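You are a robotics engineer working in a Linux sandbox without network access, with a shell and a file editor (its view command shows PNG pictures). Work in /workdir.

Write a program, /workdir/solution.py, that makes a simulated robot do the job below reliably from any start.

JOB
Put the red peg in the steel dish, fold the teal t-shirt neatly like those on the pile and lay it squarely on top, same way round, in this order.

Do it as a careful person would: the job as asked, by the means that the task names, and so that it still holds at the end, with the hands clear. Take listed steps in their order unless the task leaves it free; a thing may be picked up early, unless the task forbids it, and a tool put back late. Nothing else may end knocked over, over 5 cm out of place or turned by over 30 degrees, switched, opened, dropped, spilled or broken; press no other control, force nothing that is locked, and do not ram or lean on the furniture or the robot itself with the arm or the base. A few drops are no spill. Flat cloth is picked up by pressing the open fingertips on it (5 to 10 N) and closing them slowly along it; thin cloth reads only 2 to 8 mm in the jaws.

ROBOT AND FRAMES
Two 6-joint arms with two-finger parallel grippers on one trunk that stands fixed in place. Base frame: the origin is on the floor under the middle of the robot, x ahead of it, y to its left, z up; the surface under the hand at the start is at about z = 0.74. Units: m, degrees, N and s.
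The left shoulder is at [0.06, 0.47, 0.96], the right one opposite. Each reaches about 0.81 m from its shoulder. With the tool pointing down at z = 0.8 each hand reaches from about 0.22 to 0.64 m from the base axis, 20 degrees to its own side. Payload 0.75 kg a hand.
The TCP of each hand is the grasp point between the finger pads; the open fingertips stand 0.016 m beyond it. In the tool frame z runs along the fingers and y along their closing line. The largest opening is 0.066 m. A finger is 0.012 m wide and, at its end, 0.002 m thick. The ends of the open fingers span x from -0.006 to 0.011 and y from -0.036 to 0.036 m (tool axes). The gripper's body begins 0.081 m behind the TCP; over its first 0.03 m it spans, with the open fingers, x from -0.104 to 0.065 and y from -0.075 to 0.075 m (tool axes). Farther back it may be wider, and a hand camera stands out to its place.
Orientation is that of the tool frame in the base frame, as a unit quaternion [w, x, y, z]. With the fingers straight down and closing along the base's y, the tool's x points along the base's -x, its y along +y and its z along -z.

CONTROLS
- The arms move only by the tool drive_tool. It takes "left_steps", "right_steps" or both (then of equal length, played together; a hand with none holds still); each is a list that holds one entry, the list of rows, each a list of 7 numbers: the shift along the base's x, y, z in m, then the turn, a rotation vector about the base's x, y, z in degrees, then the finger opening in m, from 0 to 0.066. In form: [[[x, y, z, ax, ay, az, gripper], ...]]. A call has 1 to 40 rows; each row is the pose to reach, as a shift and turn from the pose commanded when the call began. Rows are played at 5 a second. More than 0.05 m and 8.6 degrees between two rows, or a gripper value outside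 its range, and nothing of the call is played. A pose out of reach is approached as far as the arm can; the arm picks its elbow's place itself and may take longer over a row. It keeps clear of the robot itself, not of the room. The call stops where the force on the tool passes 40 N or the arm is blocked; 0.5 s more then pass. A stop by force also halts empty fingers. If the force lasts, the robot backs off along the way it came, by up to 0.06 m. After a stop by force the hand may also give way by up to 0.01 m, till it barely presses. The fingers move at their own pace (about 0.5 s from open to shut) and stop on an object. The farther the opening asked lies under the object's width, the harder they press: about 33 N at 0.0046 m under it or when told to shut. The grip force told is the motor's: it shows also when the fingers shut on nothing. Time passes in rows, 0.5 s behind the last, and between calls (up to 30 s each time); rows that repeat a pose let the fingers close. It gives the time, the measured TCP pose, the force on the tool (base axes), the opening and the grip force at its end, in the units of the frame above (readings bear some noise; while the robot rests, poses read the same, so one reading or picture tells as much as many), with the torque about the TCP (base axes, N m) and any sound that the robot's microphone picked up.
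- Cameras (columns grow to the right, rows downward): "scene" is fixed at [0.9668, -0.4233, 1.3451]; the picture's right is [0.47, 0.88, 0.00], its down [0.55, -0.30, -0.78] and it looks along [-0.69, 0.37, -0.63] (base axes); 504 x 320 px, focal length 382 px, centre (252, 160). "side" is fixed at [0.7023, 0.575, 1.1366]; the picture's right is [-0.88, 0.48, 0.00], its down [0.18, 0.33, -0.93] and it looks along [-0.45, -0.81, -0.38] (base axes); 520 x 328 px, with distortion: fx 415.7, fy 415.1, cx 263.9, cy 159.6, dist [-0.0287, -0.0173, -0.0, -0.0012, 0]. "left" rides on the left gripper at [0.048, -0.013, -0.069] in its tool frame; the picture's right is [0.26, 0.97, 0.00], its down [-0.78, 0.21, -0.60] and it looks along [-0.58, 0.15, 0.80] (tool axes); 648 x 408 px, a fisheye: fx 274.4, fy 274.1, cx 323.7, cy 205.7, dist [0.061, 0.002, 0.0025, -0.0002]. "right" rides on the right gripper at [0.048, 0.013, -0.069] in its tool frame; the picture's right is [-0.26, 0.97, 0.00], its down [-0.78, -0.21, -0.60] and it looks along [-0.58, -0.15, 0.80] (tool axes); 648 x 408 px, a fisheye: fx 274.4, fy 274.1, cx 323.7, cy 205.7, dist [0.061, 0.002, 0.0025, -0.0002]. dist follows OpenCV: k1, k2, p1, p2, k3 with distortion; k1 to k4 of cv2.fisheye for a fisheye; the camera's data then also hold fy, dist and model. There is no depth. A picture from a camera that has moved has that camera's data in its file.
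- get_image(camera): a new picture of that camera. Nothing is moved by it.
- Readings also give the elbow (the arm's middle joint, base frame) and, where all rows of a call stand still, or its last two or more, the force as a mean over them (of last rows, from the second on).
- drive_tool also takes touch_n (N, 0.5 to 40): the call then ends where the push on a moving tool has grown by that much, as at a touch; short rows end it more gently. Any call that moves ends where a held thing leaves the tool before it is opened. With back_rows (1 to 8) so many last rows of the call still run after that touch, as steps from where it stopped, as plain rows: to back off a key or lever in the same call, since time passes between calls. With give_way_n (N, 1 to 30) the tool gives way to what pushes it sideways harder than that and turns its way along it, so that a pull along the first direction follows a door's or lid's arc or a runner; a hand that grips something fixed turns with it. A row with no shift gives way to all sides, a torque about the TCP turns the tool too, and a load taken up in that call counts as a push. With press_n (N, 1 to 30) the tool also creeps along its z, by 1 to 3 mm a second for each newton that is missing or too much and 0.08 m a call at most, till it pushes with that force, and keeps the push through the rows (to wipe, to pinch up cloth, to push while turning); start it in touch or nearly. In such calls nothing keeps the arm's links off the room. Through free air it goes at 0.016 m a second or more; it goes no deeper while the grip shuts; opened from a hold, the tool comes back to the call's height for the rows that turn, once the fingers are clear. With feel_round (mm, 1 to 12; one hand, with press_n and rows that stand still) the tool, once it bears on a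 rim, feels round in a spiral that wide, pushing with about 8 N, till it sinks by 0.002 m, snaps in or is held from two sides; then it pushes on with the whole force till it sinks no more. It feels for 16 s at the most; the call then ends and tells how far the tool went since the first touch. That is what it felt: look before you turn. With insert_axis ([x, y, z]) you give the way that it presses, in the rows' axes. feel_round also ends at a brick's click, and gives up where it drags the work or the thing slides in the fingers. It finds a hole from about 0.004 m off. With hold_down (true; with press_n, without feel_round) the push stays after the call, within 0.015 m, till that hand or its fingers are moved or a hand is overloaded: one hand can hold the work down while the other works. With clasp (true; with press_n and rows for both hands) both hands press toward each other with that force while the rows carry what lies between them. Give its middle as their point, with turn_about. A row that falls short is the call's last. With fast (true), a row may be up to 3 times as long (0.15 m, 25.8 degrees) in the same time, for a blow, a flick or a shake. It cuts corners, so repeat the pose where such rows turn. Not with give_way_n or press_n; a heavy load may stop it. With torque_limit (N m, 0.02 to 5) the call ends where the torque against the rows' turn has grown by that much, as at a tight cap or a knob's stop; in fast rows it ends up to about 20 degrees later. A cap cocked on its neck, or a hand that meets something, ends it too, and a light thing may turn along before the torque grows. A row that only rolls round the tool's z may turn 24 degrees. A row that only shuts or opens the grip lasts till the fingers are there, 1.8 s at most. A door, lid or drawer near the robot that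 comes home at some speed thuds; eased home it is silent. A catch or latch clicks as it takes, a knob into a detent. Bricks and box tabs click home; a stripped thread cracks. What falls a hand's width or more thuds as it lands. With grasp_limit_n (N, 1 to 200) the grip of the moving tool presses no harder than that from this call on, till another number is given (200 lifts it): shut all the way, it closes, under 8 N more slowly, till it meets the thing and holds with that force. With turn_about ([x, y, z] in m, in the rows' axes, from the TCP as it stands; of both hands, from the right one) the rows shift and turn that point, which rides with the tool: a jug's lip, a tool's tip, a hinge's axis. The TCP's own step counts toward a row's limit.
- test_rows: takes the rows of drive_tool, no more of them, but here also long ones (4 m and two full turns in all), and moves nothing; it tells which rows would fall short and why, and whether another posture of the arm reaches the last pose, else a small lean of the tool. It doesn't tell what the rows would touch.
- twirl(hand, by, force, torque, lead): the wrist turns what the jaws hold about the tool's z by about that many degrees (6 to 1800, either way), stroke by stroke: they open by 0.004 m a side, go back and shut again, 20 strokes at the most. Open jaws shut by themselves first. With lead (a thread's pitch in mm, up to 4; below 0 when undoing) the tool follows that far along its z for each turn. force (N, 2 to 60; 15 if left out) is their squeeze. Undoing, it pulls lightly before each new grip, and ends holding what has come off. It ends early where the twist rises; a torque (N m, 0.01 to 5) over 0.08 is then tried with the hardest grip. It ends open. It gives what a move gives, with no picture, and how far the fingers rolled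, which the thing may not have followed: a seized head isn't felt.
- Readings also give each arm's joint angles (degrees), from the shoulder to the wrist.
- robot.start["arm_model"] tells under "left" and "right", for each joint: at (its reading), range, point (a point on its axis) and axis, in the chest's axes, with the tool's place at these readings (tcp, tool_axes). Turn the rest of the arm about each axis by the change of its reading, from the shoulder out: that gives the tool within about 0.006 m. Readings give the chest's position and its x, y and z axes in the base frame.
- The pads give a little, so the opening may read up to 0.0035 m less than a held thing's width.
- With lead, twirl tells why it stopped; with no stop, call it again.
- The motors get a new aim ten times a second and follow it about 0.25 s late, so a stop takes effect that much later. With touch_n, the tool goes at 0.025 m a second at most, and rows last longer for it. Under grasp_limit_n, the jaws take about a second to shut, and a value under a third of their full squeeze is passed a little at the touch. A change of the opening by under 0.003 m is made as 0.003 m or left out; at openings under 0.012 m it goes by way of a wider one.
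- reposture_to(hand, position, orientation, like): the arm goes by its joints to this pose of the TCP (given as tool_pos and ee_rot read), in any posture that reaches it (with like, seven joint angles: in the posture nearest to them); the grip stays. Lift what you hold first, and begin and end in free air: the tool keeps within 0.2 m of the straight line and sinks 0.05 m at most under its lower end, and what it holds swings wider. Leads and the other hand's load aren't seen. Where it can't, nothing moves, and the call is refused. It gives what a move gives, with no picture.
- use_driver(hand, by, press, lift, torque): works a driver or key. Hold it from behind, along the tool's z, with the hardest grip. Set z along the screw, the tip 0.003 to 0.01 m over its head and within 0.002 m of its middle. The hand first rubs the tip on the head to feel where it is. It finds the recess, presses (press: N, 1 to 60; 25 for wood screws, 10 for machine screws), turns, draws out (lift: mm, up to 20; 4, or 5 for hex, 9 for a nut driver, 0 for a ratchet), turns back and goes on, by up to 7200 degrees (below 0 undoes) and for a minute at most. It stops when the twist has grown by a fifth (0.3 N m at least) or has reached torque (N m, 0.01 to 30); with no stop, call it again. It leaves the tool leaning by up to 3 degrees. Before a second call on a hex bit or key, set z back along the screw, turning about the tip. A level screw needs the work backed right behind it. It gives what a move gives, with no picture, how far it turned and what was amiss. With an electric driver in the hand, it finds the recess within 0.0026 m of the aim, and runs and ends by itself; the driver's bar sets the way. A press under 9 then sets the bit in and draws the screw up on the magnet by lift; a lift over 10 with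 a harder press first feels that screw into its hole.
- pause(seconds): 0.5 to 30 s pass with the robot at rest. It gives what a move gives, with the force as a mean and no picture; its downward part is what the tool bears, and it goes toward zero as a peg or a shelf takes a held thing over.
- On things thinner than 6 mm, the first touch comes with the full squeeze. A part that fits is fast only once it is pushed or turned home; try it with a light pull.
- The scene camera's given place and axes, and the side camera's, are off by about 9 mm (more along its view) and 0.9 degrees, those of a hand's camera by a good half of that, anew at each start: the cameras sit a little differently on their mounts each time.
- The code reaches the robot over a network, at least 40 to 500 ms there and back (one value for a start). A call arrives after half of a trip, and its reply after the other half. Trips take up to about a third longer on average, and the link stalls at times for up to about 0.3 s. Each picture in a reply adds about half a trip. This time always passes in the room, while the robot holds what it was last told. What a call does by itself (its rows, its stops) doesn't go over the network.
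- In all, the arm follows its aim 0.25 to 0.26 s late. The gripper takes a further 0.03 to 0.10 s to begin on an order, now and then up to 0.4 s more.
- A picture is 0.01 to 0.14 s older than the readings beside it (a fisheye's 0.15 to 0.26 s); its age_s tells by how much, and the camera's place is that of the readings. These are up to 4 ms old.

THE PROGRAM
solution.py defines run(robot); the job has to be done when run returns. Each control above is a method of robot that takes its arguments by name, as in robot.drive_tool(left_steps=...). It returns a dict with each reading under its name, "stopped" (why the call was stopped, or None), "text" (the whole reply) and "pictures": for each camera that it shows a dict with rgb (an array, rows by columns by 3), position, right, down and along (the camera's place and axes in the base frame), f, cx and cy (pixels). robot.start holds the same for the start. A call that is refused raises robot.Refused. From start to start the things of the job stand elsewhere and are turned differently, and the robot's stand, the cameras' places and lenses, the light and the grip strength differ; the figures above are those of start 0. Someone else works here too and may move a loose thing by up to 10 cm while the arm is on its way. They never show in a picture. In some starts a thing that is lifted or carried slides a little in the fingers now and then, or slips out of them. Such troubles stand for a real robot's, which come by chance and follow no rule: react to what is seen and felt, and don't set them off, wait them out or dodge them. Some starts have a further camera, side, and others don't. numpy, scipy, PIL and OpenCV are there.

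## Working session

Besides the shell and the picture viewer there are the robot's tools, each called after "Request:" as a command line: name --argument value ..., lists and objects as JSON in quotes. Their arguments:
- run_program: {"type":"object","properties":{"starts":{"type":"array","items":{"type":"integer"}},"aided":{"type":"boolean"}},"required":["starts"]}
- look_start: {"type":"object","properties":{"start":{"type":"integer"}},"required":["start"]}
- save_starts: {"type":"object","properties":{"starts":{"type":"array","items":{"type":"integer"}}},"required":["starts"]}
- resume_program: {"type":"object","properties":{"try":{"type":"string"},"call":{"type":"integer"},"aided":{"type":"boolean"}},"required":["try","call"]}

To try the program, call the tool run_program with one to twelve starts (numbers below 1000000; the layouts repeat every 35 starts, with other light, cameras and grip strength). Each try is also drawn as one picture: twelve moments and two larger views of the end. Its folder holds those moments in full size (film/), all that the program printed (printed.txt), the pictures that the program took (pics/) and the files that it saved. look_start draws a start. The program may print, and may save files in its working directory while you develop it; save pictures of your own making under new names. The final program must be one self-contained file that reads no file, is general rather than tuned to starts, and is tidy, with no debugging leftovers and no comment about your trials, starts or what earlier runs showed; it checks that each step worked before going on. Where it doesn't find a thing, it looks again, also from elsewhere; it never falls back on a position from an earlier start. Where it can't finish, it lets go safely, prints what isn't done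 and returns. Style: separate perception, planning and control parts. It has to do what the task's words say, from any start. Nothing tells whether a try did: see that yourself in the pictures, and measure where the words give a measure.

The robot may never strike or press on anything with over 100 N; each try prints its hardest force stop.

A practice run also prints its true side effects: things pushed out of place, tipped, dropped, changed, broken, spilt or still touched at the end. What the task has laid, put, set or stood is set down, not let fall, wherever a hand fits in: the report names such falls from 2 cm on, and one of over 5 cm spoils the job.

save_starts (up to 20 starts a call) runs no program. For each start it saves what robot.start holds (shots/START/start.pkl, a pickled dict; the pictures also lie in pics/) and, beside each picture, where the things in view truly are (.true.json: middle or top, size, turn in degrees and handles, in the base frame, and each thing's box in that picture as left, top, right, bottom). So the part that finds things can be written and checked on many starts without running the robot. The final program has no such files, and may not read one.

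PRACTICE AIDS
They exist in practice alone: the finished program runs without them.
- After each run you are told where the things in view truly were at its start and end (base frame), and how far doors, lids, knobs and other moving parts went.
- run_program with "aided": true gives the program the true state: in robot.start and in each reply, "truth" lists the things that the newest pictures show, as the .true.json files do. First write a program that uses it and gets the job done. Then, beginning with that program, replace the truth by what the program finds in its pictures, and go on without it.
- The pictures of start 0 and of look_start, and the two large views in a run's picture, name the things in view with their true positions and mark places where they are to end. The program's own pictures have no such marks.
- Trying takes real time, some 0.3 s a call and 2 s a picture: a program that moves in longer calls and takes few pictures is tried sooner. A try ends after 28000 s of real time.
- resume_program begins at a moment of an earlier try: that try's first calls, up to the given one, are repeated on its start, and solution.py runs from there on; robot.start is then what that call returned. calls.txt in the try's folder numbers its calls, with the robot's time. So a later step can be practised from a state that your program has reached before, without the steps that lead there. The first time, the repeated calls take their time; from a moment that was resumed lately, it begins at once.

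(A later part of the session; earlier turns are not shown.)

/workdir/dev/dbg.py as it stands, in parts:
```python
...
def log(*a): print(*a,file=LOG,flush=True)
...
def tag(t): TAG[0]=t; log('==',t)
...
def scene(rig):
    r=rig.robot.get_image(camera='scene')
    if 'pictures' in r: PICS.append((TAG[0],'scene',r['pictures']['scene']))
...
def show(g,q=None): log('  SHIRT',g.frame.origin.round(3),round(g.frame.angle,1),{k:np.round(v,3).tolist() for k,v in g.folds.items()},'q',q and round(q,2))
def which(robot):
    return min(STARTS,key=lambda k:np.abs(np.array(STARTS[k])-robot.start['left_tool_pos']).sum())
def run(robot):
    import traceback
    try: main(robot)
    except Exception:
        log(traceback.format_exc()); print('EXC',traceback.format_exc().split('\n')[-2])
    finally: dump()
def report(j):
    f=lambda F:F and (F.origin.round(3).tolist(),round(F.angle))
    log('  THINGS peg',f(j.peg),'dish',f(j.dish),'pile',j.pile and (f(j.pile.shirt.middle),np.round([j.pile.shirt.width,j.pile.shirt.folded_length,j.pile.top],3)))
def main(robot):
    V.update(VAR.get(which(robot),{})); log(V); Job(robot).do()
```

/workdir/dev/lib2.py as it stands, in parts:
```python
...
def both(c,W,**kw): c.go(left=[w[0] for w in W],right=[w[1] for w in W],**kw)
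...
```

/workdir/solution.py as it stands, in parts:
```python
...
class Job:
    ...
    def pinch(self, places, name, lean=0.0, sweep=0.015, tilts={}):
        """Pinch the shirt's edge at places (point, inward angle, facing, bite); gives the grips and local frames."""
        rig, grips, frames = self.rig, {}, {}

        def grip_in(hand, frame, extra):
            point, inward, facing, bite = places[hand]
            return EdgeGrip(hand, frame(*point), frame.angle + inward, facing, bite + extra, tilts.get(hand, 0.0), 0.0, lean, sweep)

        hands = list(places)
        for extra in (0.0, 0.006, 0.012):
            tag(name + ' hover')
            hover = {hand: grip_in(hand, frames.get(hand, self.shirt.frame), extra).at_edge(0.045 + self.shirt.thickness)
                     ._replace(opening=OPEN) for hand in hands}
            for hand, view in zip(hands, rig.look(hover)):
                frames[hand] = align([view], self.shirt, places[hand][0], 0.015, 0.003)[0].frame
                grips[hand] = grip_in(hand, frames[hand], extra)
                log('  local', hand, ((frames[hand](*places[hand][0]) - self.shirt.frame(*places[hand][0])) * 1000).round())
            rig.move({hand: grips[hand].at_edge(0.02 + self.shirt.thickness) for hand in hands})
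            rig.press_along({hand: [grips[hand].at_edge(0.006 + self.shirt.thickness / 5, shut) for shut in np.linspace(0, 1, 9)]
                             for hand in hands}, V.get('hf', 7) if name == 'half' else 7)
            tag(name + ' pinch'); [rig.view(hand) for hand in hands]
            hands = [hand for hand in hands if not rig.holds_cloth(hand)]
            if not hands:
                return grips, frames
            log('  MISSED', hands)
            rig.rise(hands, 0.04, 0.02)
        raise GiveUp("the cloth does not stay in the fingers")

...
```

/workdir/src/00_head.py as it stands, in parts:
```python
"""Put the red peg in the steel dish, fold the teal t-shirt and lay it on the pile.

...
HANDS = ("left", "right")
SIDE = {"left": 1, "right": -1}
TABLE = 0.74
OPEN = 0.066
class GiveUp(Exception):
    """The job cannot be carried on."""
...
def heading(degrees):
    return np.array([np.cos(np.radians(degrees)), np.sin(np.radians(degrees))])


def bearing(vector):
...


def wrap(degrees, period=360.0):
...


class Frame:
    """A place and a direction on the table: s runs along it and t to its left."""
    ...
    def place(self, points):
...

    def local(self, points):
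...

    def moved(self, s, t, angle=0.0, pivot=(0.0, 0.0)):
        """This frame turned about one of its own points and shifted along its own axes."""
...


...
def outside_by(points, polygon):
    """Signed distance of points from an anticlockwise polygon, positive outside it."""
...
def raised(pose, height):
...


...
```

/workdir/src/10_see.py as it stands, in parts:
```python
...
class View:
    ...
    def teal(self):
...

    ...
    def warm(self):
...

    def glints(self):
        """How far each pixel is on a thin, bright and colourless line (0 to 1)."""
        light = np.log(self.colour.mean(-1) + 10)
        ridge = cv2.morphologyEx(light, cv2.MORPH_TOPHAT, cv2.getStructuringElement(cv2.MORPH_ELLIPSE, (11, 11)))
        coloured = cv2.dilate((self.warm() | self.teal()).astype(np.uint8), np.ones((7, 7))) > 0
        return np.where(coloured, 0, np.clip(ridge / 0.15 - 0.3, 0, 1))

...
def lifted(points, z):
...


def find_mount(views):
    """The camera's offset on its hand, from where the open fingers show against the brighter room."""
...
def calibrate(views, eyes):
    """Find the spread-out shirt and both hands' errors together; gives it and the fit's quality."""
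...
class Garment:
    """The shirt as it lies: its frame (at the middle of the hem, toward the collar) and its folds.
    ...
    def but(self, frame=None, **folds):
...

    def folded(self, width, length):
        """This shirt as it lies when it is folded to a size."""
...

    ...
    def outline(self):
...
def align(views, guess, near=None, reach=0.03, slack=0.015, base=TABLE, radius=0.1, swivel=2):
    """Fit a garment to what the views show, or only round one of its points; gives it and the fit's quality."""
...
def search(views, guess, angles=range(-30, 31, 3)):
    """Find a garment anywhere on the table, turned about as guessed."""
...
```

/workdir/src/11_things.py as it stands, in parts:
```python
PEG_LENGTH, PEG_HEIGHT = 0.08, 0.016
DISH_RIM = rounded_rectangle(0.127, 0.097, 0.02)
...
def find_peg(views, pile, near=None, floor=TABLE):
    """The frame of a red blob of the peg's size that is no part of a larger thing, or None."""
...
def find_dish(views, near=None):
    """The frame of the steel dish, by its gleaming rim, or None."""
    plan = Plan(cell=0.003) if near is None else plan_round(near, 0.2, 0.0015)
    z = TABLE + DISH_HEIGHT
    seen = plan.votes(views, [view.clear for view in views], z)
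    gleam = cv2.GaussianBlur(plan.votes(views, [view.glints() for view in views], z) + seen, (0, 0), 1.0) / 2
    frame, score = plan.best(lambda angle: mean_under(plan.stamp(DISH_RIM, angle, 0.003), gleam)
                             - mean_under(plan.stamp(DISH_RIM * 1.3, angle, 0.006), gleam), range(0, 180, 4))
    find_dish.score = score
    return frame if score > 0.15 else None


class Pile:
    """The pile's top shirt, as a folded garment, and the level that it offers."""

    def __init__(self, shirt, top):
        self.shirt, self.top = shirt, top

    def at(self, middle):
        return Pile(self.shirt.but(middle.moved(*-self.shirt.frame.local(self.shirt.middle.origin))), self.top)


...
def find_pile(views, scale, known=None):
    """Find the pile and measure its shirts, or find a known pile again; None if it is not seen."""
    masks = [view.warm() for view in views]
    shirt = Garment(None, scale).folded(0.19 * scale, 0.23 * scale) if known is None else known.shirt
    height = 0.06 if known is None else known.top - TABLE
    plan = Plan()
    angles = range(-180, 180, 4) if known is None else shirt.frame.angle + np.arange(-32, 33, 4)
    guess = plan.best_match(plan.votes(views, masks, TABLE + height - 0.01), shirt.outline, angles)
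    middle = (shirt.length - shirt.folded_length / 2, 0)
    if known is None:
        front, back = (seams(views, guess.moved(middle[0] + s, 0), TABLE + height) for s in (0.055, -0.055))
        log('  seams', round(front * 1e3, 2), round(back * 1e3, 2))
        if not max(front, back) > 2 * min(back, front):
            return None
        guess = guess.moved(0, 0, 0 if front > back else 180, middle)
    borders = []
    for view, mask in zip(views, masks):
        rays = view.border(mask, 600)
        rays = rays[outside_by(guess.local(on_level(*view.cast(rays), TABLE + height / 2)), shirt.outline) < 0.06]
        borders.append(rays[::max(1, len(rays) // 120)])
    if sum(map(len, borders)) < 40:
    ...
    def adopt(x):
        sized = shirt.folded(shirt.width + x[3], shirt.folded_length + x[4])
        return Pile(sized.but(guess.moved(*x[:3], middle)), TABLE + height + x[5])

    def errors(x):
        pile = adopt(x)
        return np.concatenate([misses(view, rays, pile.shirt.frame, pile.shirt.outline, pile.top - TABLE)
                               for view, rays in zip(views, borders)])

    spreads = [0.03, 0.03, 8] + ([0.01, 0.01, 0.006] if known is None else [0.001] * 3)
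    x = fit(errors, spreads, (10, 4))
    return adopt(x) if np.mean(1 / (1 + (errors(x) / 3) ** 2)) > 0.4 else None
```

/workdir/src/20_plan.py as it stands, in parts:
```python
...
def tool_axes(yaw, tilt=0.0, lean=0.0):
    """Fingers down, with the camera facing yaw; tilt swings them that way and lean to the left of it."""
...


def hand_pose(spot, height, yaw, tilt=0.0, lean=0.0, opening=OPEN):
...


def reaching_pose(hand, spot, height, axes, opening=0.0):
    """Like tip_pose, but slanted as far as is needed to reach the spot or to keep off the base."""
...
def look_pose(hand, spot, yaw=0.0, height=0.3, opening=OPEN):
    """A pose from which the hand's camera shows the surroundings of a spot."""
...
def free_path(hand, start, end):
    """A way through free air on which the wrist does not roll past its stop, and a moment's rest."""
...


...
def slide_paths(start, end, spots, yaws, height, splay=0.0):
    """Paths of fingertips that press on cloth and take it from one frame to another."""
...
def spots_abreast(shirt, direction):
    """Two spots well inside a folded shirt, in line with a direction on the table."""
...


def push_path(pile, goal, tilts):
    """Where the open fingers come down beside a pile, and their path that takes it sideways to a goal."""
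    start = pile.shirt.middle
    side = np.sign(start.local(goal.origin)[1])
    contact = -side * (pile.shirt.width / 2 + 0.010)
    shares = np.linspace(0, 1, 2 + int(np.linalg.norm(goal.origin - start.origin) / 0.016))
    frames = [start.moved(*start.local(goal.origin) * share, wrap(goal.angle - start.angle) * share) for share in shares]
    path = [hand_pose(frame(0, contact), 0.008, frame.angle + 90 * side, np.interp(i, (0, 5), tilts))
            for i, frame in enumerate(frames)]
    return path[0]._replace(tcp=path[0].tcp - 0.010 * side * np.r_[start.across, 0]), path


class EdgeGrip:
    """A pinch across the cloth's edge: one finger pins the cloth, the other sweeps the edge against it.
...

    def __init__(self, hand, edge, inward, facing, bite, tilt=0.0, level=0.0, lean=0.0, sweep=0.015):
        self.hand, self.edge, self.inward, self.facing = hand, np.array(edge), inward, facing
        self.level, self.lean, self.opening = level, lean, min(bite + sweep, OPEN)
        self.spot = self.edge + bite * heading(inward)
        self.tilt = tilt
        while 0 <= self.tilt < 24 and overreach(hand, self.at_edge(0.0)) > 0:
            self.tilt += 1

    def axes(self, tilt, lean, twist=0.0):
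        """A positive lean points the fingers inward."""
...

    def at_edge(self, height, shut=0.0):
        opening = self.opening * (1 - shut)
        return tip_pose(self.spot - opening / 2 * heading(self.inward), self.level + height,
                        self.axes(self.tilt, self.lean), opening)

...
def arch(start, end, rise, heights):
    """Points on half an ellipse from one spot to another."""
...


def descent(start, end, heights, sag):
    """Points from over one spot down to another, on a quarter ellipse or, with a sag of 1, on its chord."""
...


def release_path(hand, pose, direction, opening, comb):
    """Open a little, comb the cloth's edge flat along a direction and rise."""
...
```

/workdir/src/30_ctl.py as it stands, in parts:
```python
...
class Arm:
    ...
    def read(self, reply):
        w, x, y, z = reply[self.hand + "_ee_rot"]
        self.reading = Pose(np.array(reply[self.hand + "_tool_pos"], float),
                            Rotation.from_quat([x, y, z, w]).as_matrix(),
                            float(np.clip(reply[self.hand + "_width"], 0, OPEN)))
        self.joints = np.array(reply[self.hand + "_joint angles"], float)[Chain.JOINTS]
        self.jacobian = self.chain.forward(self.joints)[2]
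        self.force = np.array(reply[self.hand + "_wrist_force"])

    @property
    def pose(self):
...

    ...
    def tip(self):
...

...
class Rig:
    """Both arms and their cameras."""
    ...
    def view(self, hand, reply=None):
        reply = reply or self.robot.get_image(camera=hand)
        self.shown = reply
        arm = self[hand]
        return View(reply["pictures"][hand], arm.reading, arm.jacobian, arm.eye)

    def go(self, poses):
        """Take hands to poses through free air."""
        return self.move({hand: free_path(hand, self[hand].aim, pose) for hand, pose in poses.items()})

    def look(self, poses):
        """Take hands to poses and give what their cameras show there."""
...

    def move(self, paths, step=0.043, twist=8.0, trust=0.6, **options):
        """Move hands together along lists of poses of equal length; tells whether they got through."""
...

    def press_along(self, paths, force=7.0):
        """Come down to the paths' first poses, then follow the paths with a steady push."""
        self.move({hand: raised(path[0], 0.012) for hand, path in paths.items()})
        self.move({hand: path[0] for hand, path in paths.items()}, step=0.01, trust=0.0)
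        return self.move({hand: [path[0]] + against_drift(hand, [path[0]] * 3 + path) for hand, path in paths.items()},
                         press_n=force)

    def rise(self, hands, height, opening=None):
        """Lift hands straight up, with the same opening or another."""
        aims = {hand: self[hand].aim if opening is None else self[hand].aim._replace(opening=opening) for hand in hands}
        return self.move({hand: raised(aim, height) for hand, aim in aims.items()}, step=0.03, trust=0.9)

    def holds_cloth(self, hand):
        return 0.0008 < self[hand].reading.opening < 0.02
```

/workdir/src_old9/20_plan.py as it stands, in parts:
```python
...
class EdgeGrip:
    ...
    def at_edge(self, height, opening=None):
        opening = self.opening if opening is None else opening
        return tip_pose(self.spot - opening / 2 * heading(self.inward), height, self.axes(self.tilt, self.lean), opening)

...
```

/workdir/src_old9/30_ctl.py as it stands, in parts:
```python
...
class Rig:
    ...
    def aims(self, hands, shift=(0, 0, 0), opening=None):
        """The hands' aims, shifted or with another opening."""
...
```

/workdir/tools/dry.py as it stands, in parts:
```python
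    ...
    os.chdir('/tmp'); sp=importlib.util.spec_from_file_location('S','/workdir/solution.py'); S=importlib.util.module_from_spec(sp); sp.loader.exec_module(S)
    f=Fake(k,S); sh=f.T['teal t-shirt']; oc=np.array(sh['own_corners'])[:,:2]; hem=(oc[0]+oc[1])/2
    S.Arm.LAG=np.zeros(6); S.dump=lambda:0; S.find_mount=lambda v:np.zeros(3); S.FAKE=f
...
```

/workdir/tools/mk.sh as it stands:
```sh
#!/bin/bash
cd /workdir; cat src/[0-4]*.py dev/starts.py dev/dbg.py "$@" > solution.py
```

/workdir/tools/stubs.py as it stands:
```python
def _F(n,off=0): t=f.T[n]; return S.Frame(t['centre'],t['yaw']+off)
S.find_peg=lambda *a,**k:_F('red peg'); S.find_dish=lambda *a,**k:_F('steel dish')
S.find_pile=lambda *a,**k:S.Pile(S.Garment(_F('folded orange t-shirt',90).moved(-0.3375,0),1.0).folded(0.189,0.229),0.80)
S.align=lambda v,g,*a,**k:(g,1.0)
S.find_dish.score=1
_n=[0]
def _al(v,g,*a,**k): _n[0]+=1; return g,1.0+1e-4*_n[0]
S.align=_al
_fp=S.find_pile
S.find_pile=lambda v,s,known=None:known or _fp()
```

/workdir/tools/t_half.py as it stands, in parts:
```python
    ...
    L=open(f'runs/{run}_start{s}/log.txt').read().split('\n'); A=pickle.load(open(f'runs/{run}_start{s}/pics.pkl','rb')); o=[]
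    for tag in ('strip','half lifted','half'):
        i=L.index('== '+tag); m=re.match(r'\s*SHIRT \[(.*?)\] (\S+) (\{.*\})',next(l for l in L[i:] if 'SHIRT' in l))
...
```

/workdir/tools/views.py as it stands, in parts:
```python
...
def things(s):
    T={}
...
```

```bash
cd /workdir && cp -r src src_old21 && python3 - <<'E'
import re
p='src/11_things.py'; s=open(p).read()
s=s.replace('''    find_dish.score = score
''','''    log('  dish score', round(score, 2))  #DEV
''')
s=s.replace('''        log('  seams', round(front * 1e3, 2), round(back * 1e3, 2))
''','''        log('  seams', round(front * 1e3, 2), round(back * 1e3, 2))  #DEV
''')
s=s.replace('''class Pile:
    """The pile's top shirt, as a folded garment, and the level that it offers."""

    def __init__(self, shirt, top):
        self.shirt, self.top = shirt, top

    def at(self, middle):
        return Pile(self.shirt.but(middle.moved(*-self.shirt.frame.local(self.shirt.middle.origin))), self.top)
''','''def lies_in(peg, dish):
    ends = peg.place([(-PEG_LENGTH / 2, 0), (PEG_LENGTH / 2, 0)])
    return outside_by(dish.local(ends), DISH_RIM).max() < 0


class Pile:
    """The pile's top shirt, as a folded garment, the level that it offers and whether the teal one lies on it."""

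    def __init__(self, shirt, top, covered=False):
        self.shirt, self.top, self.covered = shirt, top, covered

    def at(self, middle):
        frame = middle.moved(*-self.shirt.frame.local(self.shirt.middle.origin))
        return Pile(self.shirt.but(frame), self.top, self.covered)
''')
s=s.replace('''    masks = [view.warm() for view in views]
    shirt = Garment(None''','''    covered = known is not None and known.covered
    masks = [view.stack() if covered else view.warm() for view in views]
    shirt = Garment(None''')
s=s.replace("TABLE + height + x[5])","TABLE + height + x[5], covered)")
s=s.replace('''    return adopt(x) if np.mean(1 / (1 + (errors(x) / 3) ** 2)) > 0.4 else None
''','''    log('  pile q', round(np.mean(1 / (1 + (errors(x) / (8 if covered else 3)) ** 2)), 2))  #DEV
    return adopt(x) if np.mean(1 / (1 + (errors(x) / (8 if covered else 3)) ** 2)) > 0.4 else None

''')
open(p,'w').write(s)

p='src/10_see.py'; s=open(p).read()
s=s.replace('''    def glints(self):''','''    def stack(self):
        """Mask of the pile together with the teal shirt."""
        return cv2.morphologyEx((self.warm() | self.teal()).astype(np.uint8), cv2.MORPH_CLOSE, np.ones((9, 9))) > 0

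    def glints(self):''')
open(p,'w').write(s)

p='src/20_plan.py'; s=open(p).read()
s=s.replace('''    path = [hand_pose(frame(0, contact), 0.008, frame.angle + 90 * side, np.interp(i, (0, 5), tilts))
            for i, frame in enumerate(frames)]''','''    # The path rises a little, since fingers that sink press the pile onto the table.
    path = [hand_pose(frame(0, contact), 0.005 + 0.0003 * i, frame.angle + 90 * side, np.interp(i, (0, 5), tilts))
            for i, frame in enumerate(frames)]''')
open(p,'w').write(s)

p='src/30_ctl.py'; s=open(p).read()
s=s.replace('''        self.force = np.array(reply[self.hand + "_wrist_force"])
''','''        self.force = np.array(reply[self.hand + "_wrist_force"])  #DEV
''')
s=s.replace('''        self.shown = reply
''','''        self.shown = reply  #DEV
''')
s=s.replace('''        return self.move({hand: free_path(hand, self[hand].aim, pose) for hand, pose in poses.items()})''','''        self.follow({hand: free_path(hand, self[hand].aim, pose) for hand, pose in poses.items()})''')
s=s.replace('''    def press_along(self''','''    def progress(self, paths):
        """The index of the poses that the hands are nearest to."""
        return int(np.argmin(sum(np.linalg.norm([pose.tcp - self[hand].pose.tcp for pose in path], axis=1)
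                                 for hand, path in paths.items())))

    def follow(self, paths, holding=False, **options):
        """Like move, but goes on after a stop. With holding, it ends with False where a hand comes to be empty."""
        for _ in range(5):
            through = self.move(paths, **options)
            if holding and not all(self.holds(hand) for hand in paths):
                return False
            if through:
                return True
            first = self.progress(paths) + 1
            paths = {hand: path[first:] or path[-1:] for hand, path in paths.items()}
        if any(np.linalg.norm(self[hand].pose.tcp - path[-1].tcp) > 0.04 for hand, path in paths.items()):
            raise GiveUp("an arm does not get through")
        return True

    def press_along(self''')
s=s.replace('''        return self.move({hand: raised(aim, height) for hand, aim in aims.items()}, step=0.03, trust=0.9)

    def holds_cloth(self, hand):
        return 0.0008 < self[hand].reading.opening < 0.02
''','''        self.follow({hand: [raised(aim, height)] for hand, aim in aims.items()}, step=0.03, trust=0.9)

    def holds(self, hand, least=0.0008):
        """Whether the fingers are told to shut and something keeps them so far apart."""
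        return self[hand].aim.opening < 0.001 and least < self[hand].reading.opening < 0.025

    def let_go(self):
        """Set down whatever is held, open and take the hands up."""
        loaded = [hand for hand in HANDS if self.holds(hand)]
        if loaded:
            self.move({hand: raised(self[hand].aim, TABLE + 0.008 - self[hand].tip[2]) for hand in loaded},
                      step=0.02, touch_n=12)
            self.move({hand: [self[hand].aim._replace(opening=0.025)] * 3 for hand in loaded})
        for hand in HANDS:
            if self[hand].tip[2] < TABLE + 0.15:
                self.move({hand: raised(self[hand].aim, TABLE + 0.16 - self[hand].tip[2])})

''')
open(p,'w').write(s)
E
cat > src/40_job.py <<'E'

# ======================================================================================
# The job
# ======================================================================================

V = {}  #DEV
# Views of the whole table: for each hand a spot, a height, a yaw and a tilt.
SURVEY = ((((0.32, 0.20), 0.27, 0, 0), ((0.30, -0.15), 0.27, 0, 0)),
          (((0.50, 0.22), 0.20, 0, 12), ((0.48, -0.14), 0.20, 20, 15)),
          (((0.50, 0.27), 0.16, -80, 20), ((0.45, -0.10), 0.18, 80, 25)),
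          (((0.30, 0.30), 0.17, -60, 10), ((0.31, -0.05), 0.17, 60, 15)))
# Spots and yaws from which the right hand looks over its side of the table.
LOOKOUTS = (((0.33, -0.38), 80), ((0.40, -0.33), 0), ((0.36, -0.46), -20), ((0.36, -0.22), -70),
            ((0.50, -0.36), -80), ((0.45, -0.15), 30))
# Where the shirt is brought for each fold, so that both hands reach its edge and the fold's far side.
FOR_LEFT_FOLD = Frame((0.47, -0.10), 84)
FOR_RIGHT_FOLD = Frame((0.32, -0.11), 90)
FOR_WAIST_FOLD = Frame((0.377, -0.095), 54)
# Where the middles of the folded shirt and of the pile must be for both hands to reach both.
FOR_LIFTING = Frame((0.32, 0.115), 150)
FOR_LAYING = (0.325, -0.155)


class Job:
    def __init__(self, robot):
        self.rig = Rig(robot)
        self.shirt = self.pile = self.peg = self.dish = None
        self.to_do = {"peg": "put the red peg in the steel dish", "fold": "fold the teal t-shirt",
                      "lay": "lay the t-shirt squarely on the pile"}

    def do(self):
        self.get_bearings()
        self.put_peg_in_dish()
        del self.to_do["peg"]
        self.fold_shirt()
        del self.to_do["fold"]
        self.turn_bundle()
        self.look_at_pile()
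        home = self.pile.shirt.middle
        self.to_do["pile"] = "put the pile back in its place"
        try:
            self.fetch_pile()
            self.lay_on_pile()
        finally:
            self.rig.let_go()
            self.return_pile(home)
        self.check_peg()

    # ---- Looking round ----

    def get_bearings(self):
        """Find the shirt, the hands' errors, the pile, the dish and the peg."""
        rig = self.rig
        tag('cal')  #DEV
        views = [rig.view(hand, rig.robot.start) for hand in HANDS]
        for higher in (0.0, 0.03, 0.06):
            for poses in SURVEY:
                views += rig.look({hand: raised(hand_pose(*pose), higher) for hand, pose in zip(HANDS, poses)})
            for hand in HANDS:
                rig[hand].eye.mount = find_mount([view for view in views if view.eye is rig[hand].eye])
            self.shirt, quality = calibrate(views, [rig[hand].eye for hand in HANDS])
            show(self.shirt, quality)  #DEV
            if quality > 0.7:
                break
            views = []
        else:
            raise GiveUp("the teal t-shirt is not seen lying spread out")
        tag('side')  #DEV
        views = [view for view in views if view.eye is rig["right"].eye]
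        for lookouts in zip(LOOKOUTS[::2], LOOKOUTS[1::2]):
            views = [rig.look({"right": look_pose("right", spot, yaw, 0.32)})[0] for spot, yaw in lookouts] + views
            self.pile = find_pile(views[:4], self.shirt.scale)
            if self.pile:
                break
            views = []
        else:
            raise GiveUp("the pile is not seen")
        self.dish = find_dish(views) or self.look_for("steel dish", find_dish)
        self.peg = self.see_peg(views) or self.look_for("red peg", self.see_peg)
        report(self)  #DEV

    def look_for(self, name, find, near=None, yaw=-80):
        """Look from one place after another, first round a spot if one is given, till a thing is found."""
        looks = [] if near is None else [(near, yaw, 0.22, near), (near, wrap(yaw + 90, 180), 0.3, near)]
        for spot, yaw, height, around in looks + [(spot, yaw, 0.3, None) for spot, yaw in LOOKOUTS]:
            opening = 0.0 if self.rig.holds("right") else OPEN
            found = find(self.rig.look({"right": look_pose("right", spot, yaw, height, opening)}), around)
            if found:
                return found
        raise GiveUp(f"the {name} is not seen")

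    # ---- The peg ----

    def see_peg(self, views, near=None):
        return find_peg(views, self.pile, near)

    def put_peg_in_dish(self):
        for _ in range(6):
            held_at = self.pick_peg()
            if held_at is not None:
                self.set_peg_down(held_at)
            if self.peg_is_in_dish(self.peg.origin if held_at is None else self.dish.origin):
                return
        raise GiveUp("the peg does not stay in the fingers or in the dish")

    def pick_peg(self):
        """Close in on the peg and lift it; gives the height at which it was gripped, or None."""
        rig = self.rig
        tag('peg')  #DEV
        yaw = wrap(self.peg.angle - 20, 180) + 20
        for height in (0.12, 0.05, 0.05, 0.05):
            views = rig.look({"right": reaching_pose("right", self.peg.origin, height, tool_axes(yaw), OPEN)})
            peg = self.see_peg(views, self.peg.origin)
            if peg is None or height < 0.1 and np.linalg.norm(peg.origin - self.peg.origin) > 0.04:
                rig.rise(["right"], 0.15 - height)
                return None
            shift, self.peg = np.linalg.norm(peg.origin - self.peg.origin), peg
            yaw += wrap(peg.angle - yaw, 180)
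            if height < 0.1 and shift < 0.015:
                break
        grip = reaching_pose("right", self.peg.origin, 0.003, tool_axes(yaw), 0.04)
        rig.move({"right": raised(grip, 0.025)})
        if rig.move({"right": grip}, step=0.01, trust=0.0):
            rig.move({"right": [grip._replace(opening=0.0)] * 3}, trust=0.0)
        held_at = rig["right"].tip[2] - TABLE
        rig.rise(["right"], 0.10, None if rig.holds("right", 0.006) else 0.04)
        return held_at if rig.holds("right", 0.006) else None

    def set_peg_down(self, held_at):
        rig = self.rig
        tag('dish')  #DEV
        self.dish = self.look_for("steel dish", find_dish, self.dish.origin, wrap(self.dish.angle + 45, 180) - 45)
        report(self)  #DEV
        down = reaching_pose("right", self.dish.origin, held_at + 0.006, tool_axes(wrap(self.dish.angle + 45, 180) - 45))
        rig.go({"right": raised(down, 0.07)})
        if rig.holds("right"):
            rig.move({"right": down}, step=0.012, trust=0.0)
            rig.move({"right": [rig["right"].aim._replace(opening=0.028)] * 3}, trust=0.0)
            rig.rise(["right"], 0.07)

    def peg_is_in_dish(self, near):
        tag('peg check')  #DEV
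        self.peg = self.look_for("red peg", self.see_peg, near)
        if np.linalg.norm(self.peg.origin - self.dish.origin) > 0.15:
            return False
        self.dish = find_dish([self.rig.view("right")], near) or self.look_for("steel dish", find_dish, self.dish.origin)
        report(self)  #DEV
        return lies_in(self.peg, self.dish)

    def check_peg(self):
        self.to_do["peg"] = "put the red peg in the steel dish"
        if not self.peg_is_in_dish(self.dish.origin):
            self.put_peg_in_dish()
        del self.to_do["peg"]

    # ---- Handling the shirt ----

    def find_shirt(self, swing=0.0, least=0.45):
        """Look at the shirt and fit its outline anew; it may be turned by up to swing from what is expected."""
        shirt = self.shirt
        first, last = shirt.outline[:, 0].min(), shirt.outline[:, 0].max()
        if "waist" in shirt.folds:
            spots = {"left": (shirt.middle.origin + [0.0, 0.04], -20), "right": (shirt.middle.origin + [0.0, -0.2], 0)}
        else:
            spots = {"left": (shirt.frame(last - 0.11, 0.015), shirt.frame.angle - 90),
                     "right": (shirt.frame(first + 0.025, 0.015), shirt.frame.angle - 90)}
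        for spots, slack in ((spots, 14), ({"left": ((0.40, 0.22), 0), "right": ((0.36, -0.10), 0)}, 26),
                             ({"left": ((0.34, 0.14), -50), "right": ((0.44, -0.18), 50)}, 38)):
            height = 0.25 if "waist" in shirt.folds else 0.3
            views = self.rig.look({hand: look_pose(hand, spot, yaw, height) for hand, (spot, yaw) in spots.items()})
            self.shirt, quality = search(views, shirt, np.arange(min(swing, 0) - slack, max(swing, 0) + slack, 3))
            show(self.shirt, quality)  #DEV
            if quality > least:
                return
        raise GiveUp("the t-shirt does not lie as it should")

    def slide(self, goal, spots, yaws, splay=0.0):
        """Press the fingertips on two spots of the shirt, slide it to another frame and look where it has got to."""
        rig, swing = self.rig, wrap(self.shirt.frame.angle - goal.angle)
        paths = slide_paths(self.shirt.frame, goal, {hand: np.array(spot) for hand, spot in spots.items()}, yaws,
                            0.006 + 8 * self.shirt.thickness ** 2, splay)
        rig.go({hand: raised(path[0], 0.1) for hand, path in paths.items()})
        rig.press_along(paths, 6)
        rig.rise(HANDS, 0.06)
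        self.shirt = self.shirt.but(goal)
        if "waist" in self.shirt.folds:
            self.shirt = self.shirt.folded(self.pile.shirt.width, self.pile.shirt.folded_length)
        tag(('rot', 'slid', 'strip', 'turned')[len(self.shirt.folds)])  #DEV
        self.find_shirt(swing, 0.4)

    def bring(self, goal, spots, yaws, tolerance):
        """Slide the shirt till both its ends are where the goal has them; yaws are those at the goal."""
        ends = np.array([(0, 0), (self.shirt.length, 0)])
        for _ in range(4):
            if np.linalg.norm(self.shirt.frame.place(ends) - goal.place(ends), axis=1).max() < tolerance:
                return
            tag('slide%d' % (1 + len(self.shirt.folds)))  #DEV
            swing = wrap(self.shirt.frame.angle - goal.angle)
            self.slide(goal, spots, {hand: yaw + swing for hand, yaw in yaws.items()})
        raise GiveUp("the t-shirt does not slide within reach")

    def pinch(self, places, least, tilts, lean=0.0, sweep=0.015):
        """Pinch the shirt's edge at places (point, inward angle, facing, bite), so that the cloth reads least or more.

        Gives the grips and the shirt's frame as seen at each, or None with the hands open if that fails.
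        """
        rig, shirt, hands = self.rig, self.shirt, list(places)
        grips, frames = {}, dict.fromkeys(hands, shirt.frame)
        name = TAG[0]  #DEV

        def grip(hand, deeper):
            point, inward, facing, bite = places[hand]
            return EdgeGrip(hand, frames[hand](*point), frames[hand].angle + inward, facing, bite + deeper,
                            tilts[hand], lean, sweep)

        for deeper, share in ((0.0, 1.0), (0.006, 0.75), (0.012, 0.4)):
            tag(name + ' hover')  #DEV
            views = rig.look({hand: grip(hand, deeper).at_edge(0.045 + shirt.thickness)._replace(opening=OPEN)
                              for hand in hands})
            fits = {hand: align([view], shirt, places[hand][0], 0.015, 0.003) for hand, view in zip(hands, views)}
            for hand, (seen, quality) in fits.items(): log('  local', hand, ((seen.frame(*places[hand][0]) - shirt.frame(*places[hand][0])) * 1000).round(), round(quality, 2))  #DEV
            if min(quality for _, quality in fits.values()) < 0.2:
                break
            frames.update({hand: seen.frame for hand, (seen, _) in fits.items()})
            grips.update({hand: grip(hand, deeper) for hand in hands})
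            rig.move({hand: grips[hand].at_edge(0.02 + shirt.thickness) for hand in hands})
            rig.press_along({hand: [grips[hand].at_edge(0.006 + shirt.thickness / 5, shut) for shut in np.linspace(0, 1, 9)]
                             for hand in hands}, 7)
            tag(name + ' pinch'); [rig.view(hand) for hand in hands]  #DEV
            hands = [hand for hand in hands if not rig.holds(hand, least * share)]
            if not hands:
                return grips, frames
            log('  MISSED', hands)  #DEV
            self.open_and_rise(hands)
        self.open_and_rise(HANDS)
        return None

    def open_and_rise(self, hands):
        self.rig.move({hand: [self.rig[hand].aim._replace(opening=0.022)] * 3 for hand in hands})
        self.rig.rise(hands, 0.05)

    def lift(self, paths, earlier=None, **options):
        """Take pinched cloth along paths. If it slips from a hand, lay it back the way it came, let go and give False."""
        rig = self.rig
        if rig.follow(paths, holding=True, **options):
            return True
        log('  SLIPPED')  #DEV
        last = rig.progress(paths)
        rig.follow({hand: path[last::-1] + (earlier[hand][::-1] if earlier else []) for hand, path in paths.items()}, step=0.03)
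        self.open_and_rise(HANDS)
        return False

    def release(self, direction, opening, comb):
        self.rig.follow({hand: release_path(hand, self.rig[hand].aim, direction, opening, comb) for hand in HANDS})

    # ---- Folding ----

    def fold_shirt(self):
        """Fold the shirt, which lies on its face: both sides over the back, then the hem up to the collar."""
        for fold in (self.fold_left, self.fold_right, self.fold_waist):
            for _ in range(4):
                done = fold()
                tag(('rot', 'near', 'far', 'half')[len(self.shirt.folds)])  #DEV
                self.find_shirt()
                if done:
                    break
            else:
                raise GiveUp("the cloth does not stay in the fingers")

    def fold_left(self):
        self.bring(FOR_LEFT_FOLD, {"left": (0.35, 0.06), "right": (0.06, -0.07)}, {"left": 38, "right": 78}, 0.08)
        tag('near')  #DEV
        return self.fold_side("left")

    def fold_right(self):
        self.bring(FOR_RIGHT_FOLD, {"left": (0.39, -0.03), "right": (0.05, -0.025)}, {"left": -16, "right": 54}, 0.03)
        tag('far')  #DEV
        return self.fold_side("right")

    def fold_side(self, name):
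        """Turn one side over by its sleeve and its hem; the hem is made narrower, so as to lie hidden later."""
        shirt, side = self.shirt, SIDE[name]
        halves = self.pile.shirt.width / 2 + np.array([V.get('hw', -0.012), V.get('sw', 0.0)])
        crease = Frame((0, side * (halves[0] + 0.013)), side * bearing([shirt.length, halves[1] - halves[0]]))
        pinched = self.pinch({"left": (np.array([0.30, side * 0.237]) * shirt.scale, -side * 90, -side, 0.036),
                              "right": ((0.025, side * 0.167 * shirt.scale), -side * 90, side, 0.036)},
                             0.002, dict.fromkeys(HANDS, 0.0))
        if not pinched:
            return False
        paths = {}
        for hand, grip in pinched[0].items():
            frame = pinched[1][hand]
            end = frame(*crease(*crease.local(frame.local(grip.spot)) * [1, -1]))
            paths[hand] = grip.carry(arch(grip.spot, end, 0.7, (0.008, 0.018)), (0, -15), (0, 2 * crease.angle), (grip.tilt, 0))
        if not self.lift({hand: path[:6] for hand, path in paths.items()}, step=0.03, trust=0.9):
            return False
        self.rig.follow({hand: path[6:] for hand, path in paths.items()}, step=0.03)
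        self.release(-side * shirt.frame.across, 0.014, 0.03)
        self.shirt = shirt.but(**{name: side * halves})
        return True

    def fold_waist(self):
        """Lift the hem, which draws the collar within reach, and lay the hem over it."""
        rig, bite, spread, top, pull = self.rig, 0.023, 0.009, 0.26, 0.1
        middle = (self.shirt.folds["left"][0] + self.shirt.folds["right"][0]) / 2
        self.bring(FOR_WAIST_FOLD, {"left": (0.415, 0.0), "right": (0.04, middle)}, {"left": -36, "right": 44}, 0.05)
        tag('half')  #DEV
        shirt = self.shirt
        left, right = shirt.folds["left"][0] - 0.02, shirt.folds["right"][0] + 0.02
        splay = np.interp(left - right, (0.08, 0.144), (28, 13))
        rig.go({"left": hand_pose(shirt.frame(0.03, left), 0.17, shirt.frame.angle + 90, -splay),
                "right": reaching_pose("right", shirt.frame(-0.01, -0.18), 0.15, tool_axes(shirt.frame.angle - 90, -splay), OPEN)})
        pinched = self.pinch({"left": ((0.0, left + 0.005), 6, 1, bite), "right": ((0.0, right), 0, -1, bite)},
                             0.002, dict.fromkeys(HANDS, -splay), lean=5)
        if not pinched:
            return False
        grips = pinched[0]
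        spots = {hand: grip.spot + SIDE[hand] * spread * shirt.frame.across for hand, grip in grips.items()}
        tops = {hand: spot - pull * shirt.frame.along for hand, spot in spots.items()}
        paths = {hand: grip.carry(descent(tops[hand], spots[hand], (top, 0.014), 0.0)[::-1], (grip.lean, 0), 0, grip.tilt)
                 for hand, grip in grips.items()}
        if not self.lift({hand: path[:5] for hand, path in paths.items()}, step=0.03):
            return False
        rig.follow({hand: path[5:] for hand, path in paths.items()}, step=0.03, trust=0.9)
        tag('half lifted'); scene(rig)  #DEV
        views = [rig.view(hand) for hand in HANDS]
        collar = (0.44 * shirt.scale, (shirt.folds["left"][1] + shirt.folds["right"][1]) / 2)
        found, quality = max((align(views, shirt.but(shirt.frame.moved(-drawn, 0)), collar, 0.03, 0.003, radius=0.11)
                              for drawn in top + np.array([-0.03, 0, 0.03])), key=lambda pair: pair[1])
        show(found, quality)  #DEV
        frame = found.frame.moved(0, (found.folds["left"][1] + found.folds["right"][1]) / 2)
        twist = wrap(frame.angle - shirt.frame.angle)
        # The hem falls forward as it lands, and it is drawn to the left when the folded shirt is slid.
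        along, aside = 2 * (shirt.length - self.pile.shirt.folded_length) - bite - V.get('land', 0.085), -V.get('hoff', 0.012)
        half = np.linalg.norm(spots["left"] - spots["right"]) / 2
        rig.follow({hand: grip.carry(descent(tops[hand], frame(along, aside + SIDE[hand] * half), (top, 0.028), 0.4),
                                     (0, -10), (0, twist + (8 if hand == "left" else 0)), grip.tilt)
                    for hand, grip in grips.items()}, step=0.03)
        self.release(frame.along, 0.016, 0.03)
        rig.go({"left": hand_pose((0.38, 0.22), 0.25, -160), "right": hand_pose((0.42, -0.15), 0.25, -36)})
        self.shirt = Garment(frame, shirt.scale).folded(self.pile.shirt.width, self.pile.shirt.folded_length)
        return True

    def turn_bundle(self):
        """Slide the folded shirt round till its fold faces away from the robot."""
        for _ in range(6):
            middle = self.shirt.middle
            angle, shift = wrap(FOR_LIFTING.angle - middle.angle), FOR_LIFTING.origin - middle.origin
            log('  middle', middle.origin.round(3))  #DEV
            if abs(angle) < 14 and np.linalg.norm(shift) < 0.025:
                return
            tag('slide4')  #DEV
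            share = 1 / np.ceil(abs(angle) / 66 + 1e-6)
            direction = 85 - angle * share / 2
            spots = spots_abreast(self.shirt, direction)
            goal = Frame(middle.origin + share * shift, middle.angle + share * angle)
            self.slide(goal.moved(*-np.mean(list(spots.values()), 0)), spots, dict.fromkeys(HANDS, direction - 90), 14)
        raise GiveUp("the folded t-shirt does not slide within reach")

    # ---- The pile ----

    def look_at_pile(self):
        tag('end' if self.pile.covered else 'pile')  #DEV
        self.rig.go({"left": look_pose("left", (0.34, 0.24), -60, 0.25)})
        middle = self.pile.shirt.middle.origin
        for spot, yaw in (((middle + [0.03, 0], 0), (middle + [0.03, -0.03], 60)) + LOOKOUTS):
            found = find_pile(self.rig.look({"right": look_pose("right", spot, yaw, 0.32)}), self.shirt.scale, self.pile)
            if found:
                self.pile = found
                report(self)  #DEV
                return
        raise GiveUp("the pile is not seen")

    def push_pile(self, hand, goal, tilts):
        """Push the pile sideways by its lowest shirt."""
        rig = self.rig
        approach, path = push_path(self.pile, goal, tilts)
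        rig.go({hand: raised(approach, 0.12)})
        if rig.move({hand: raised(approach, 0.025)}, step=0.03) and rig.move({hand: approach}, step=0.012, trust=0.3):
            rig.follow({hand: path}, trust=0.0)
            back = path[-1]._replace(tcp=path[-1].tcp + approach.tcp - path[0].tcp)
            rig.move({hand: back})
            self.pile = self.pile.at(goal)
        rig.rise([hand], 0.13)

    def fetch_pile(self):
        """Bring the pile to where the left hand reaches it too."""
        goal = Frame(FOR_LAYING, self.pile.shirt.middle.angle)
        for _ in range(3):
            tag('push')  #DEV
            self.push_pile("right", goal, (20, 25))
            self.look_at_pile()
            if self.pile.shirt.middle.origin[1] > goal.origin[1] - 0.02:
                return
        raise GiveUp("the pile does not slide within reach")

    def return_pile(self, home):
        home = Frame(np.maximum(home.origin, [0.305, -np.inf]), home.angle)
        for _ in range(4):
            middle = self.pile.shirt.middle
            if np.linalg.norm(middle.origin - home.origin) < 0.025:
                del self.to_do["pile"]
                return
            tag('return')  #DEV
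            if middle.origin[1] > -0.19:
                share = (-0.21 - middle.origin[1]) / (home.origin[1] - middle.origin[1])
                self.rig.go({"right": look_pose("right", middle.origin + [0.03, -0.1])})
                self.push_pile("left", Frame(middle.origin + share * (home.origin - middle.origin), middle.angle), (38, 38))
                self.rig.go({"left": look_pose("left", (0.34, 0.24), -60, 0.25)})
            self.push_pile("right", home, (27, 36) if middle.origin[1] > home.origin[1] else (20, 25))
            self.look_at_pile()
            rig = self.rig; tag('endside'); rig.look({"right": hand_pose(home.origin + [0.03, 0.22], 0.14, 90, -15)}); scene(rig); [log('  FINAL', t) for t in rig.shown.get('truth', []) if 'shirt' in t['name']]  #DEV
        raise GiveUp("the pile does not slide back")

    def lay_on_pile(self):
        for _ in range(3):
            if self.carry_over():
                break
            self.find_shirt(least=0.35)
            self.turn_bundle()
        else:
            raise GiveUp("the folded t-shirt does not stay in the fingers")
        rig, pile = self.rig, self.pile
        self.pile = Pile(pile.shirt, pile.top + 0.015, covered=True)
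        tag('on pile')  #DEV
        rig.go({"left": look_pose("left", pile.shirt.middle.origin + [0.03, 0.3], 30, 0.2)})
        views = [rig.look({"right": look_pose("right", pile.shirt.middle.origin + [0.02, 0], yaw, 0.32)})[0] for yaw in (70, 0)]
        self.shirt, quality = align(views, pile.shirt, base=pile.top - 0.01)
        show(self.shirt, quality); log('  OFF', pile.shirt.middle.local(self.shirt.middle.origin).round(3), round(wrap(self.shirt.middle.angle - pile.shirt.middle.angle)), 'size', round(self.shirt.width, 3), round(self.shirt.folded_length, 3)); [log('  END', t) for t in rig.shown.get('truth', []) if 'shirt' in t['name']]  #DEV
        if quality > 0.3 and np.abs(pile.shirt.middle.local(self.shirt.middle.origin)).max() < 0.025:
            del self.to_do["lay"]

    def carry_over(self):
        """Lift the folded shirt by its fold till it hangs, and lay it on the pile with its other face up."""
        rig, bite, apart, hang = self.rig, 0.044, V.get('pt', 0.048), -10
        tag('bundle')  #DEV
        views = rig.look({"left": look_pose("left", self.shirt.middle.origin + [0.02, 0.05], -60, 0.25),
                          "right": look_pose("right", self.pile.shirt.middle.origin + [0.03, -0.03], 60, 0.3)})
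        shirt, quality = align(views[:1], self.shirt, slack=0.006)
        show(shirt, quality)  #DEV
        if quality < 0.35:
            return False
        self.shirt = shirt
        middle = np.interp(np.mean(shirt.folds["waist"]) + 0.05, (0, shirt.length), (shirt.folds["left"] + shirt.folds["right"]) / 2)
        places, tilts = {}, {"left": -np.interp(apart, (0.04, 0.062), (34, 28)), "right": np.interp(apart, (0.04, 0.062), (26, 15))}
        for hand in HANDS:
            t = middle - SIDE[hand] * (apart + 0.004)
            places[hand] = ((np.interp(t, (-0.1, 0.1), shirt.folds["waist"]), t), 0, -1, bite)
        rig.go({hand: hand_pose(shirt.frame(*places[hand][0]), 0.17, shirt.frame.angle - 90, tilts[hand]) for hand in HANDS})
        pinched = self.pinch(places, 0.004, tilts, sweep=0.02)
        if not pinched:
            return False
        goal, level, length = self.pile.shirt.middle, self.pile.top - TABLE + 0.005, shirt.folded_length - bite
        centre = (rig["left"].tip[:2] + rig["right"].tip[:2]) / 2
        half = np.linalg.norm(rig["left"].tip[:2] - centre) + 0.005
        twist, high = wrap(goal.angle + 180 - shirt.frame.angle), level + length + 0.055
        log('  grips', [shirt.frame.local(rig[hand].tip).round(3) for hand in HANDS], 'aside', round(shirt.frame.local(centre)[1] - middle, 3), 'length', round(length, 3))  #DEV

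        def carry(points, leans, twists, slope=0.0):
            angles = shirt.frame.angle - 90 + np.linspace(*np.broadcast_to(twists, 2), len(points))
            arms = half * lifted(heading(angles).T, 0) - np.outer(np.linspace(*np.broadcast_to(slope, 2), len(points)), [0, 0, 0.5])
            return {hand: grip.carry(points + SIDE[hand] * arms, leans, twists, grip.tilt) for hand, grip in pinched[0].items()}

        apex = centre + 0.05 * shirt.frame.along
        up = carry(descent(apex, centre, (high, 0.015), 0.7)[::-1], (0, hang / 2), 0)
        if not self.lift(up, step=0.03, trust=0.9):
            return False
        tag('hanging'); scene(rig); [rig.view(hand) for hand in HANDS]  #DEV
        end = goal(bite - shirt.folded_length / 2 - V.get('px', -0.003), (middle - shirt.frame.local(centre)[1]) / 2)
        start = end + (length + V.get('drag', 0.03)) * goal.along
        low = V.get('low', 0.005)
        if not self.lift(carry(lifted(np.linspace(apex, start, 9), high), (hang / 2, hang), (0, twist), (0, low)), up, step=0.02, trust=0.9):
            return False
        # The hanging end is let down in front of the pile and then drawn over its edge.
        dip = level + length - V.get('dip', 0.035)
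        for height in (dip + 0.045, dip + 0.02):
            rig.follow(carry(lifted(np.array([start] * 2), height), hang, twist, low), step=0.015, trust=0.9)
        tag('over'); scene(rig); [rig.view(hand) for hand in HANDS]  #DEV
        paths = carry(descent(start, end, (dip, level + 0.024), 0.3), (hang, 0), twist, (low, 0))
        rig.follow({hand: path[:6] for hand, path in paths.items()}, step=0.02)
        rig.follow({hand: path[6:] for hand, path in paths.items()}, step=0.02)
        tag('laying'); scene(rig); [rig.view(hand) for hand in HANDS]  #DEV
        self.release(-goal.along, 0.024, 0.02)
        return True


def run(robot):
    job = Job(robot)
    try:
        job.do()
    except (GiveUp, robot.Refused) as reason:
        print(f"Stopped: {reason}.")
        job.rig.let_go()
    print("Not done: " + "; ".join(job.to_do.values()) + "." if job.to_do else "Done.")
E
python3 - <<'E'
p='/workdir/src/20_plan.py'; s=open(p).read()
s=s.replace("def __init__(self, hand, edge, inward, facing, bite, tilt=0.0, level=0.0, lean=0.0, sweep=0.015):","def __init__(self, hand, edge, inward, facing, bite, tilt, lean, sweep):")
s=s.replace("""        self.hand, self.edge, self.inward, self.facing = hand, np.array(edge), inward, facing
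        self.level, self.lean, self.opening = level, lean, min(bite + sweep, OPEN)
        self.spot = self.edge + bite * heading(inward)
        self.tilt = tilt
""","""        self.hand, self.inward, self.facing = hand, inward, facing
        self.tilt, self.lean, self.opening = tilt, lean, min(bite + sweep, OPEN)
        self.spot = edge + bite * heading(inward)
""")
s=s.replace("""heading(self.inward), self.level + height,
                        self.axes(self.tilt, self.lean), opening)""","""heading(self.inward), height, self.axes(self.tilt, self.lean), opening)""")
open(p,'w').write(s)
p='/workdir/dev/dbg.py'; s=open(p).read()
s=s.replace('''def run(robot):
    import traceback''','''_run=run
def run(robot):
    import traceback''').replace("V.update(VAR.get(which(robot),{})); log(V); Job(robot).do()","V.update(VAR.get(which(robot),{})); log(V); _run(robot)")
open(p,'w').write(s)
E
cat > dev/var.py <<'E'
VAR={0:dict(),1:dict(hoff=0.02),2:dict(pt=0.042),3:dict(hoff=0.02,low=0.0),
4:dict(),5:dict(hw=-0.006),6:dict(hoff=0.02,pt=0.042),7:dict(hw=-0.006,hoff=0.02),
8:dict(),9:dict(drag=0.0,dip=-0.01),10:dict(hoff=0.02),11:dict(drag=0.045,dip=0.04)}
E
cat >> tools/stubs.py <<'E'
_st={'peg':None}
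_put=S.Job.set_peg_down
def _p(j,h): _put(j,h); _st['peg']=j.dish
S.Job.set_peg_down=_p
S.find_peg=lambda *a,**k:_st['peg'] or _F('red peg')
_h=S.Rig.holds
S.Rig.holds=lambda s,h,least=0:s[h].aim.opening<0.001
E
tools/mk.sh dev/var.py && python3 tools/dry.py 0,3,5,7,10 2>&1 | cut -c1-200; head -c 600 dev/starts.py
```

```text
Done.
start 0 clock 271
Done.
start 3 clock 272
Done.
start 5 clock 269
Done.
start 7 clock 271
Done.
start 10 clock 268
STARTS={0: [0.3469, 0.0693, 0.9928], 1: [0.3468, 0.0726, 1.0203], 2: [0.3503, 0.0504, 0.9745], 3: [0.2788, 0.0801, 1.054], 4: [0.3472, 0.0653, 0.9766], 5: [0.3195, 0.1537, 1.0236], 6: [0.2854, 0.0528, 1.0471], 7: [0.3387, 0.1024, 0.9903], 8: [0.3422, 0.0919, 1.0206], 9: [0.2789, 0.0816, 1.0642], 10: [0.3334, 0.1193, 1.0125], 11: [0.3466, 0.0721, 0.9772], 12: [0.3401, 0.1005, 1.0434], 13: [0.284, 0.0589, 1.0501], 14: [0.3474, 0.0699, 1.0056], 15: [0.3358, 0.1119, 1.0131], 16: [0.2803, 0.0748, 1.0675], 17: [0.285, 0.0529, 1.0643], 18: [0.2782, 0.0835, 1.0711], 19: [0.2838, 0.0586, 1.0581], 20: [
```

```bash
cd /workdir && python3 - <<'E'
p='/workdir/src/30_ctl.py'; s=open(p).read()
s=s.replace("""        for _ in range(5):
            through""","""        for skip in (0, 1, 1, 1, 1):
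            through""").replace("first = self.progress(paths) + 1","first = self.progress(paths) + skip")
open(p,'w').write(s)
import sys; sys.path.insert(0,'tools')
from views import *
A=[]
for s in range(35):
    sh=things(s)['teal t-shirt']; oc=np.array(sh['own_corners'])[:,:2]; hem=(oc[0]+oc[1])/2; A.append(round(bearing(np.array(sh['neck'][:2])-hem)))
print(A)
E
tools/mk.sh dev/var.py && (python3 tools/dry.py 1,2,4,6,8,9,11,12,13,14,15,16,17,18,19,20,21,22,23,24,25,26,27,28,29,30,31,32,33,34 2>&1 | grep -v "^Done" | cut -c1-200 | tr '\n' ';')
```

```text
[15, 7, 8, 8, 6, 4, 8, 10, 16, 5, -4, 8, 1, 5, -1, 5, 6, 8, 3, 14, 4, 8, 6, 14, 6, 8, 8, 5, 5, 11, 8, 10, 8, 6, 3]
start 1 clock 269;start 2 clock 271;start 4 clock 272;start 6 clock 271;start 8 clock 273;start 9 clock 267;start 11 clock 270;start 12 clock 270;start 13 clock 269;start 14 clock 270;start 15 clock 271;start 16 clock 272;start 17 clock 272;start 18 clock 270;start 19 clock 271;start 20 clock 269;start 21 clock 273;start 22 clock 267;start 23 clock 268;   == peg 1   PLATE right [ 0.23  -0.147  0.8  ];start 24 clock 271;start 25 clock 269;start 26 clock 273;start 27 clock 271;start 28 clock 269;start 29 clock 271;start 30 clock 269;start 31 clock 269;start 32 clock 270;start 33 clock 272;start 34 clock 271;
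```

```bash
cd /workdir && python3 - <<'E'
p='/workdir/src/40_job.py'; s=open(p).read()
s=s.replace('{"left": 38, "right": 78}','{"left": 46, "right": 86}')
s=s.replace('''reaching_pose("right", self.peg.origin, height, tool_axes(yaw), OPEN)})''','''raised(reaching_pose("right", self.peg.origin, 0.003, tool_axes(yaw), OPEN), height)})''')
open(p,'w').write(s)
E
tools/mk.sh dev/var.py && (python3 tools/dry.py 0,1,2,3,4,5,6,7,8,9,10,11,12,13,14,15,16,17,18,19,20,21,22,23,24,25,26,27,28,29,30,31,32,33,34 2>&1 | grep -v "^Done" | cut -c1-200 | tr '\n' ';')
```

```text
start 0 clock 272;start 1 clock 269;start 2 clock 272;start 3 clock 272;start 4 clock 273;start 5 clock 269;start 6 clock 271;start 7 clock 272;start 8 clock 274;start 9 clock 268;start 10 clock 268;start 11 clock 271;start 12 clock 271;start 13 clock 269;start 14 clock 270;start 15 clock 271;start 16 clock 273;start 17 clock 272;start 18 clock 271;start 19 clock 271;start 20 clock 269;start 21 clock 274;start 22 clock 267;start 23 clock 269;start 24 clock 271;start 25 clock 269;start 26 clock 273;start 27 clock 271;start 28 clock 269;start 29 clock 272;start 30 clock 269;start 31 clock 269;start 32 clock 270;start 33 clock 273;start 34 clock 272;
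```

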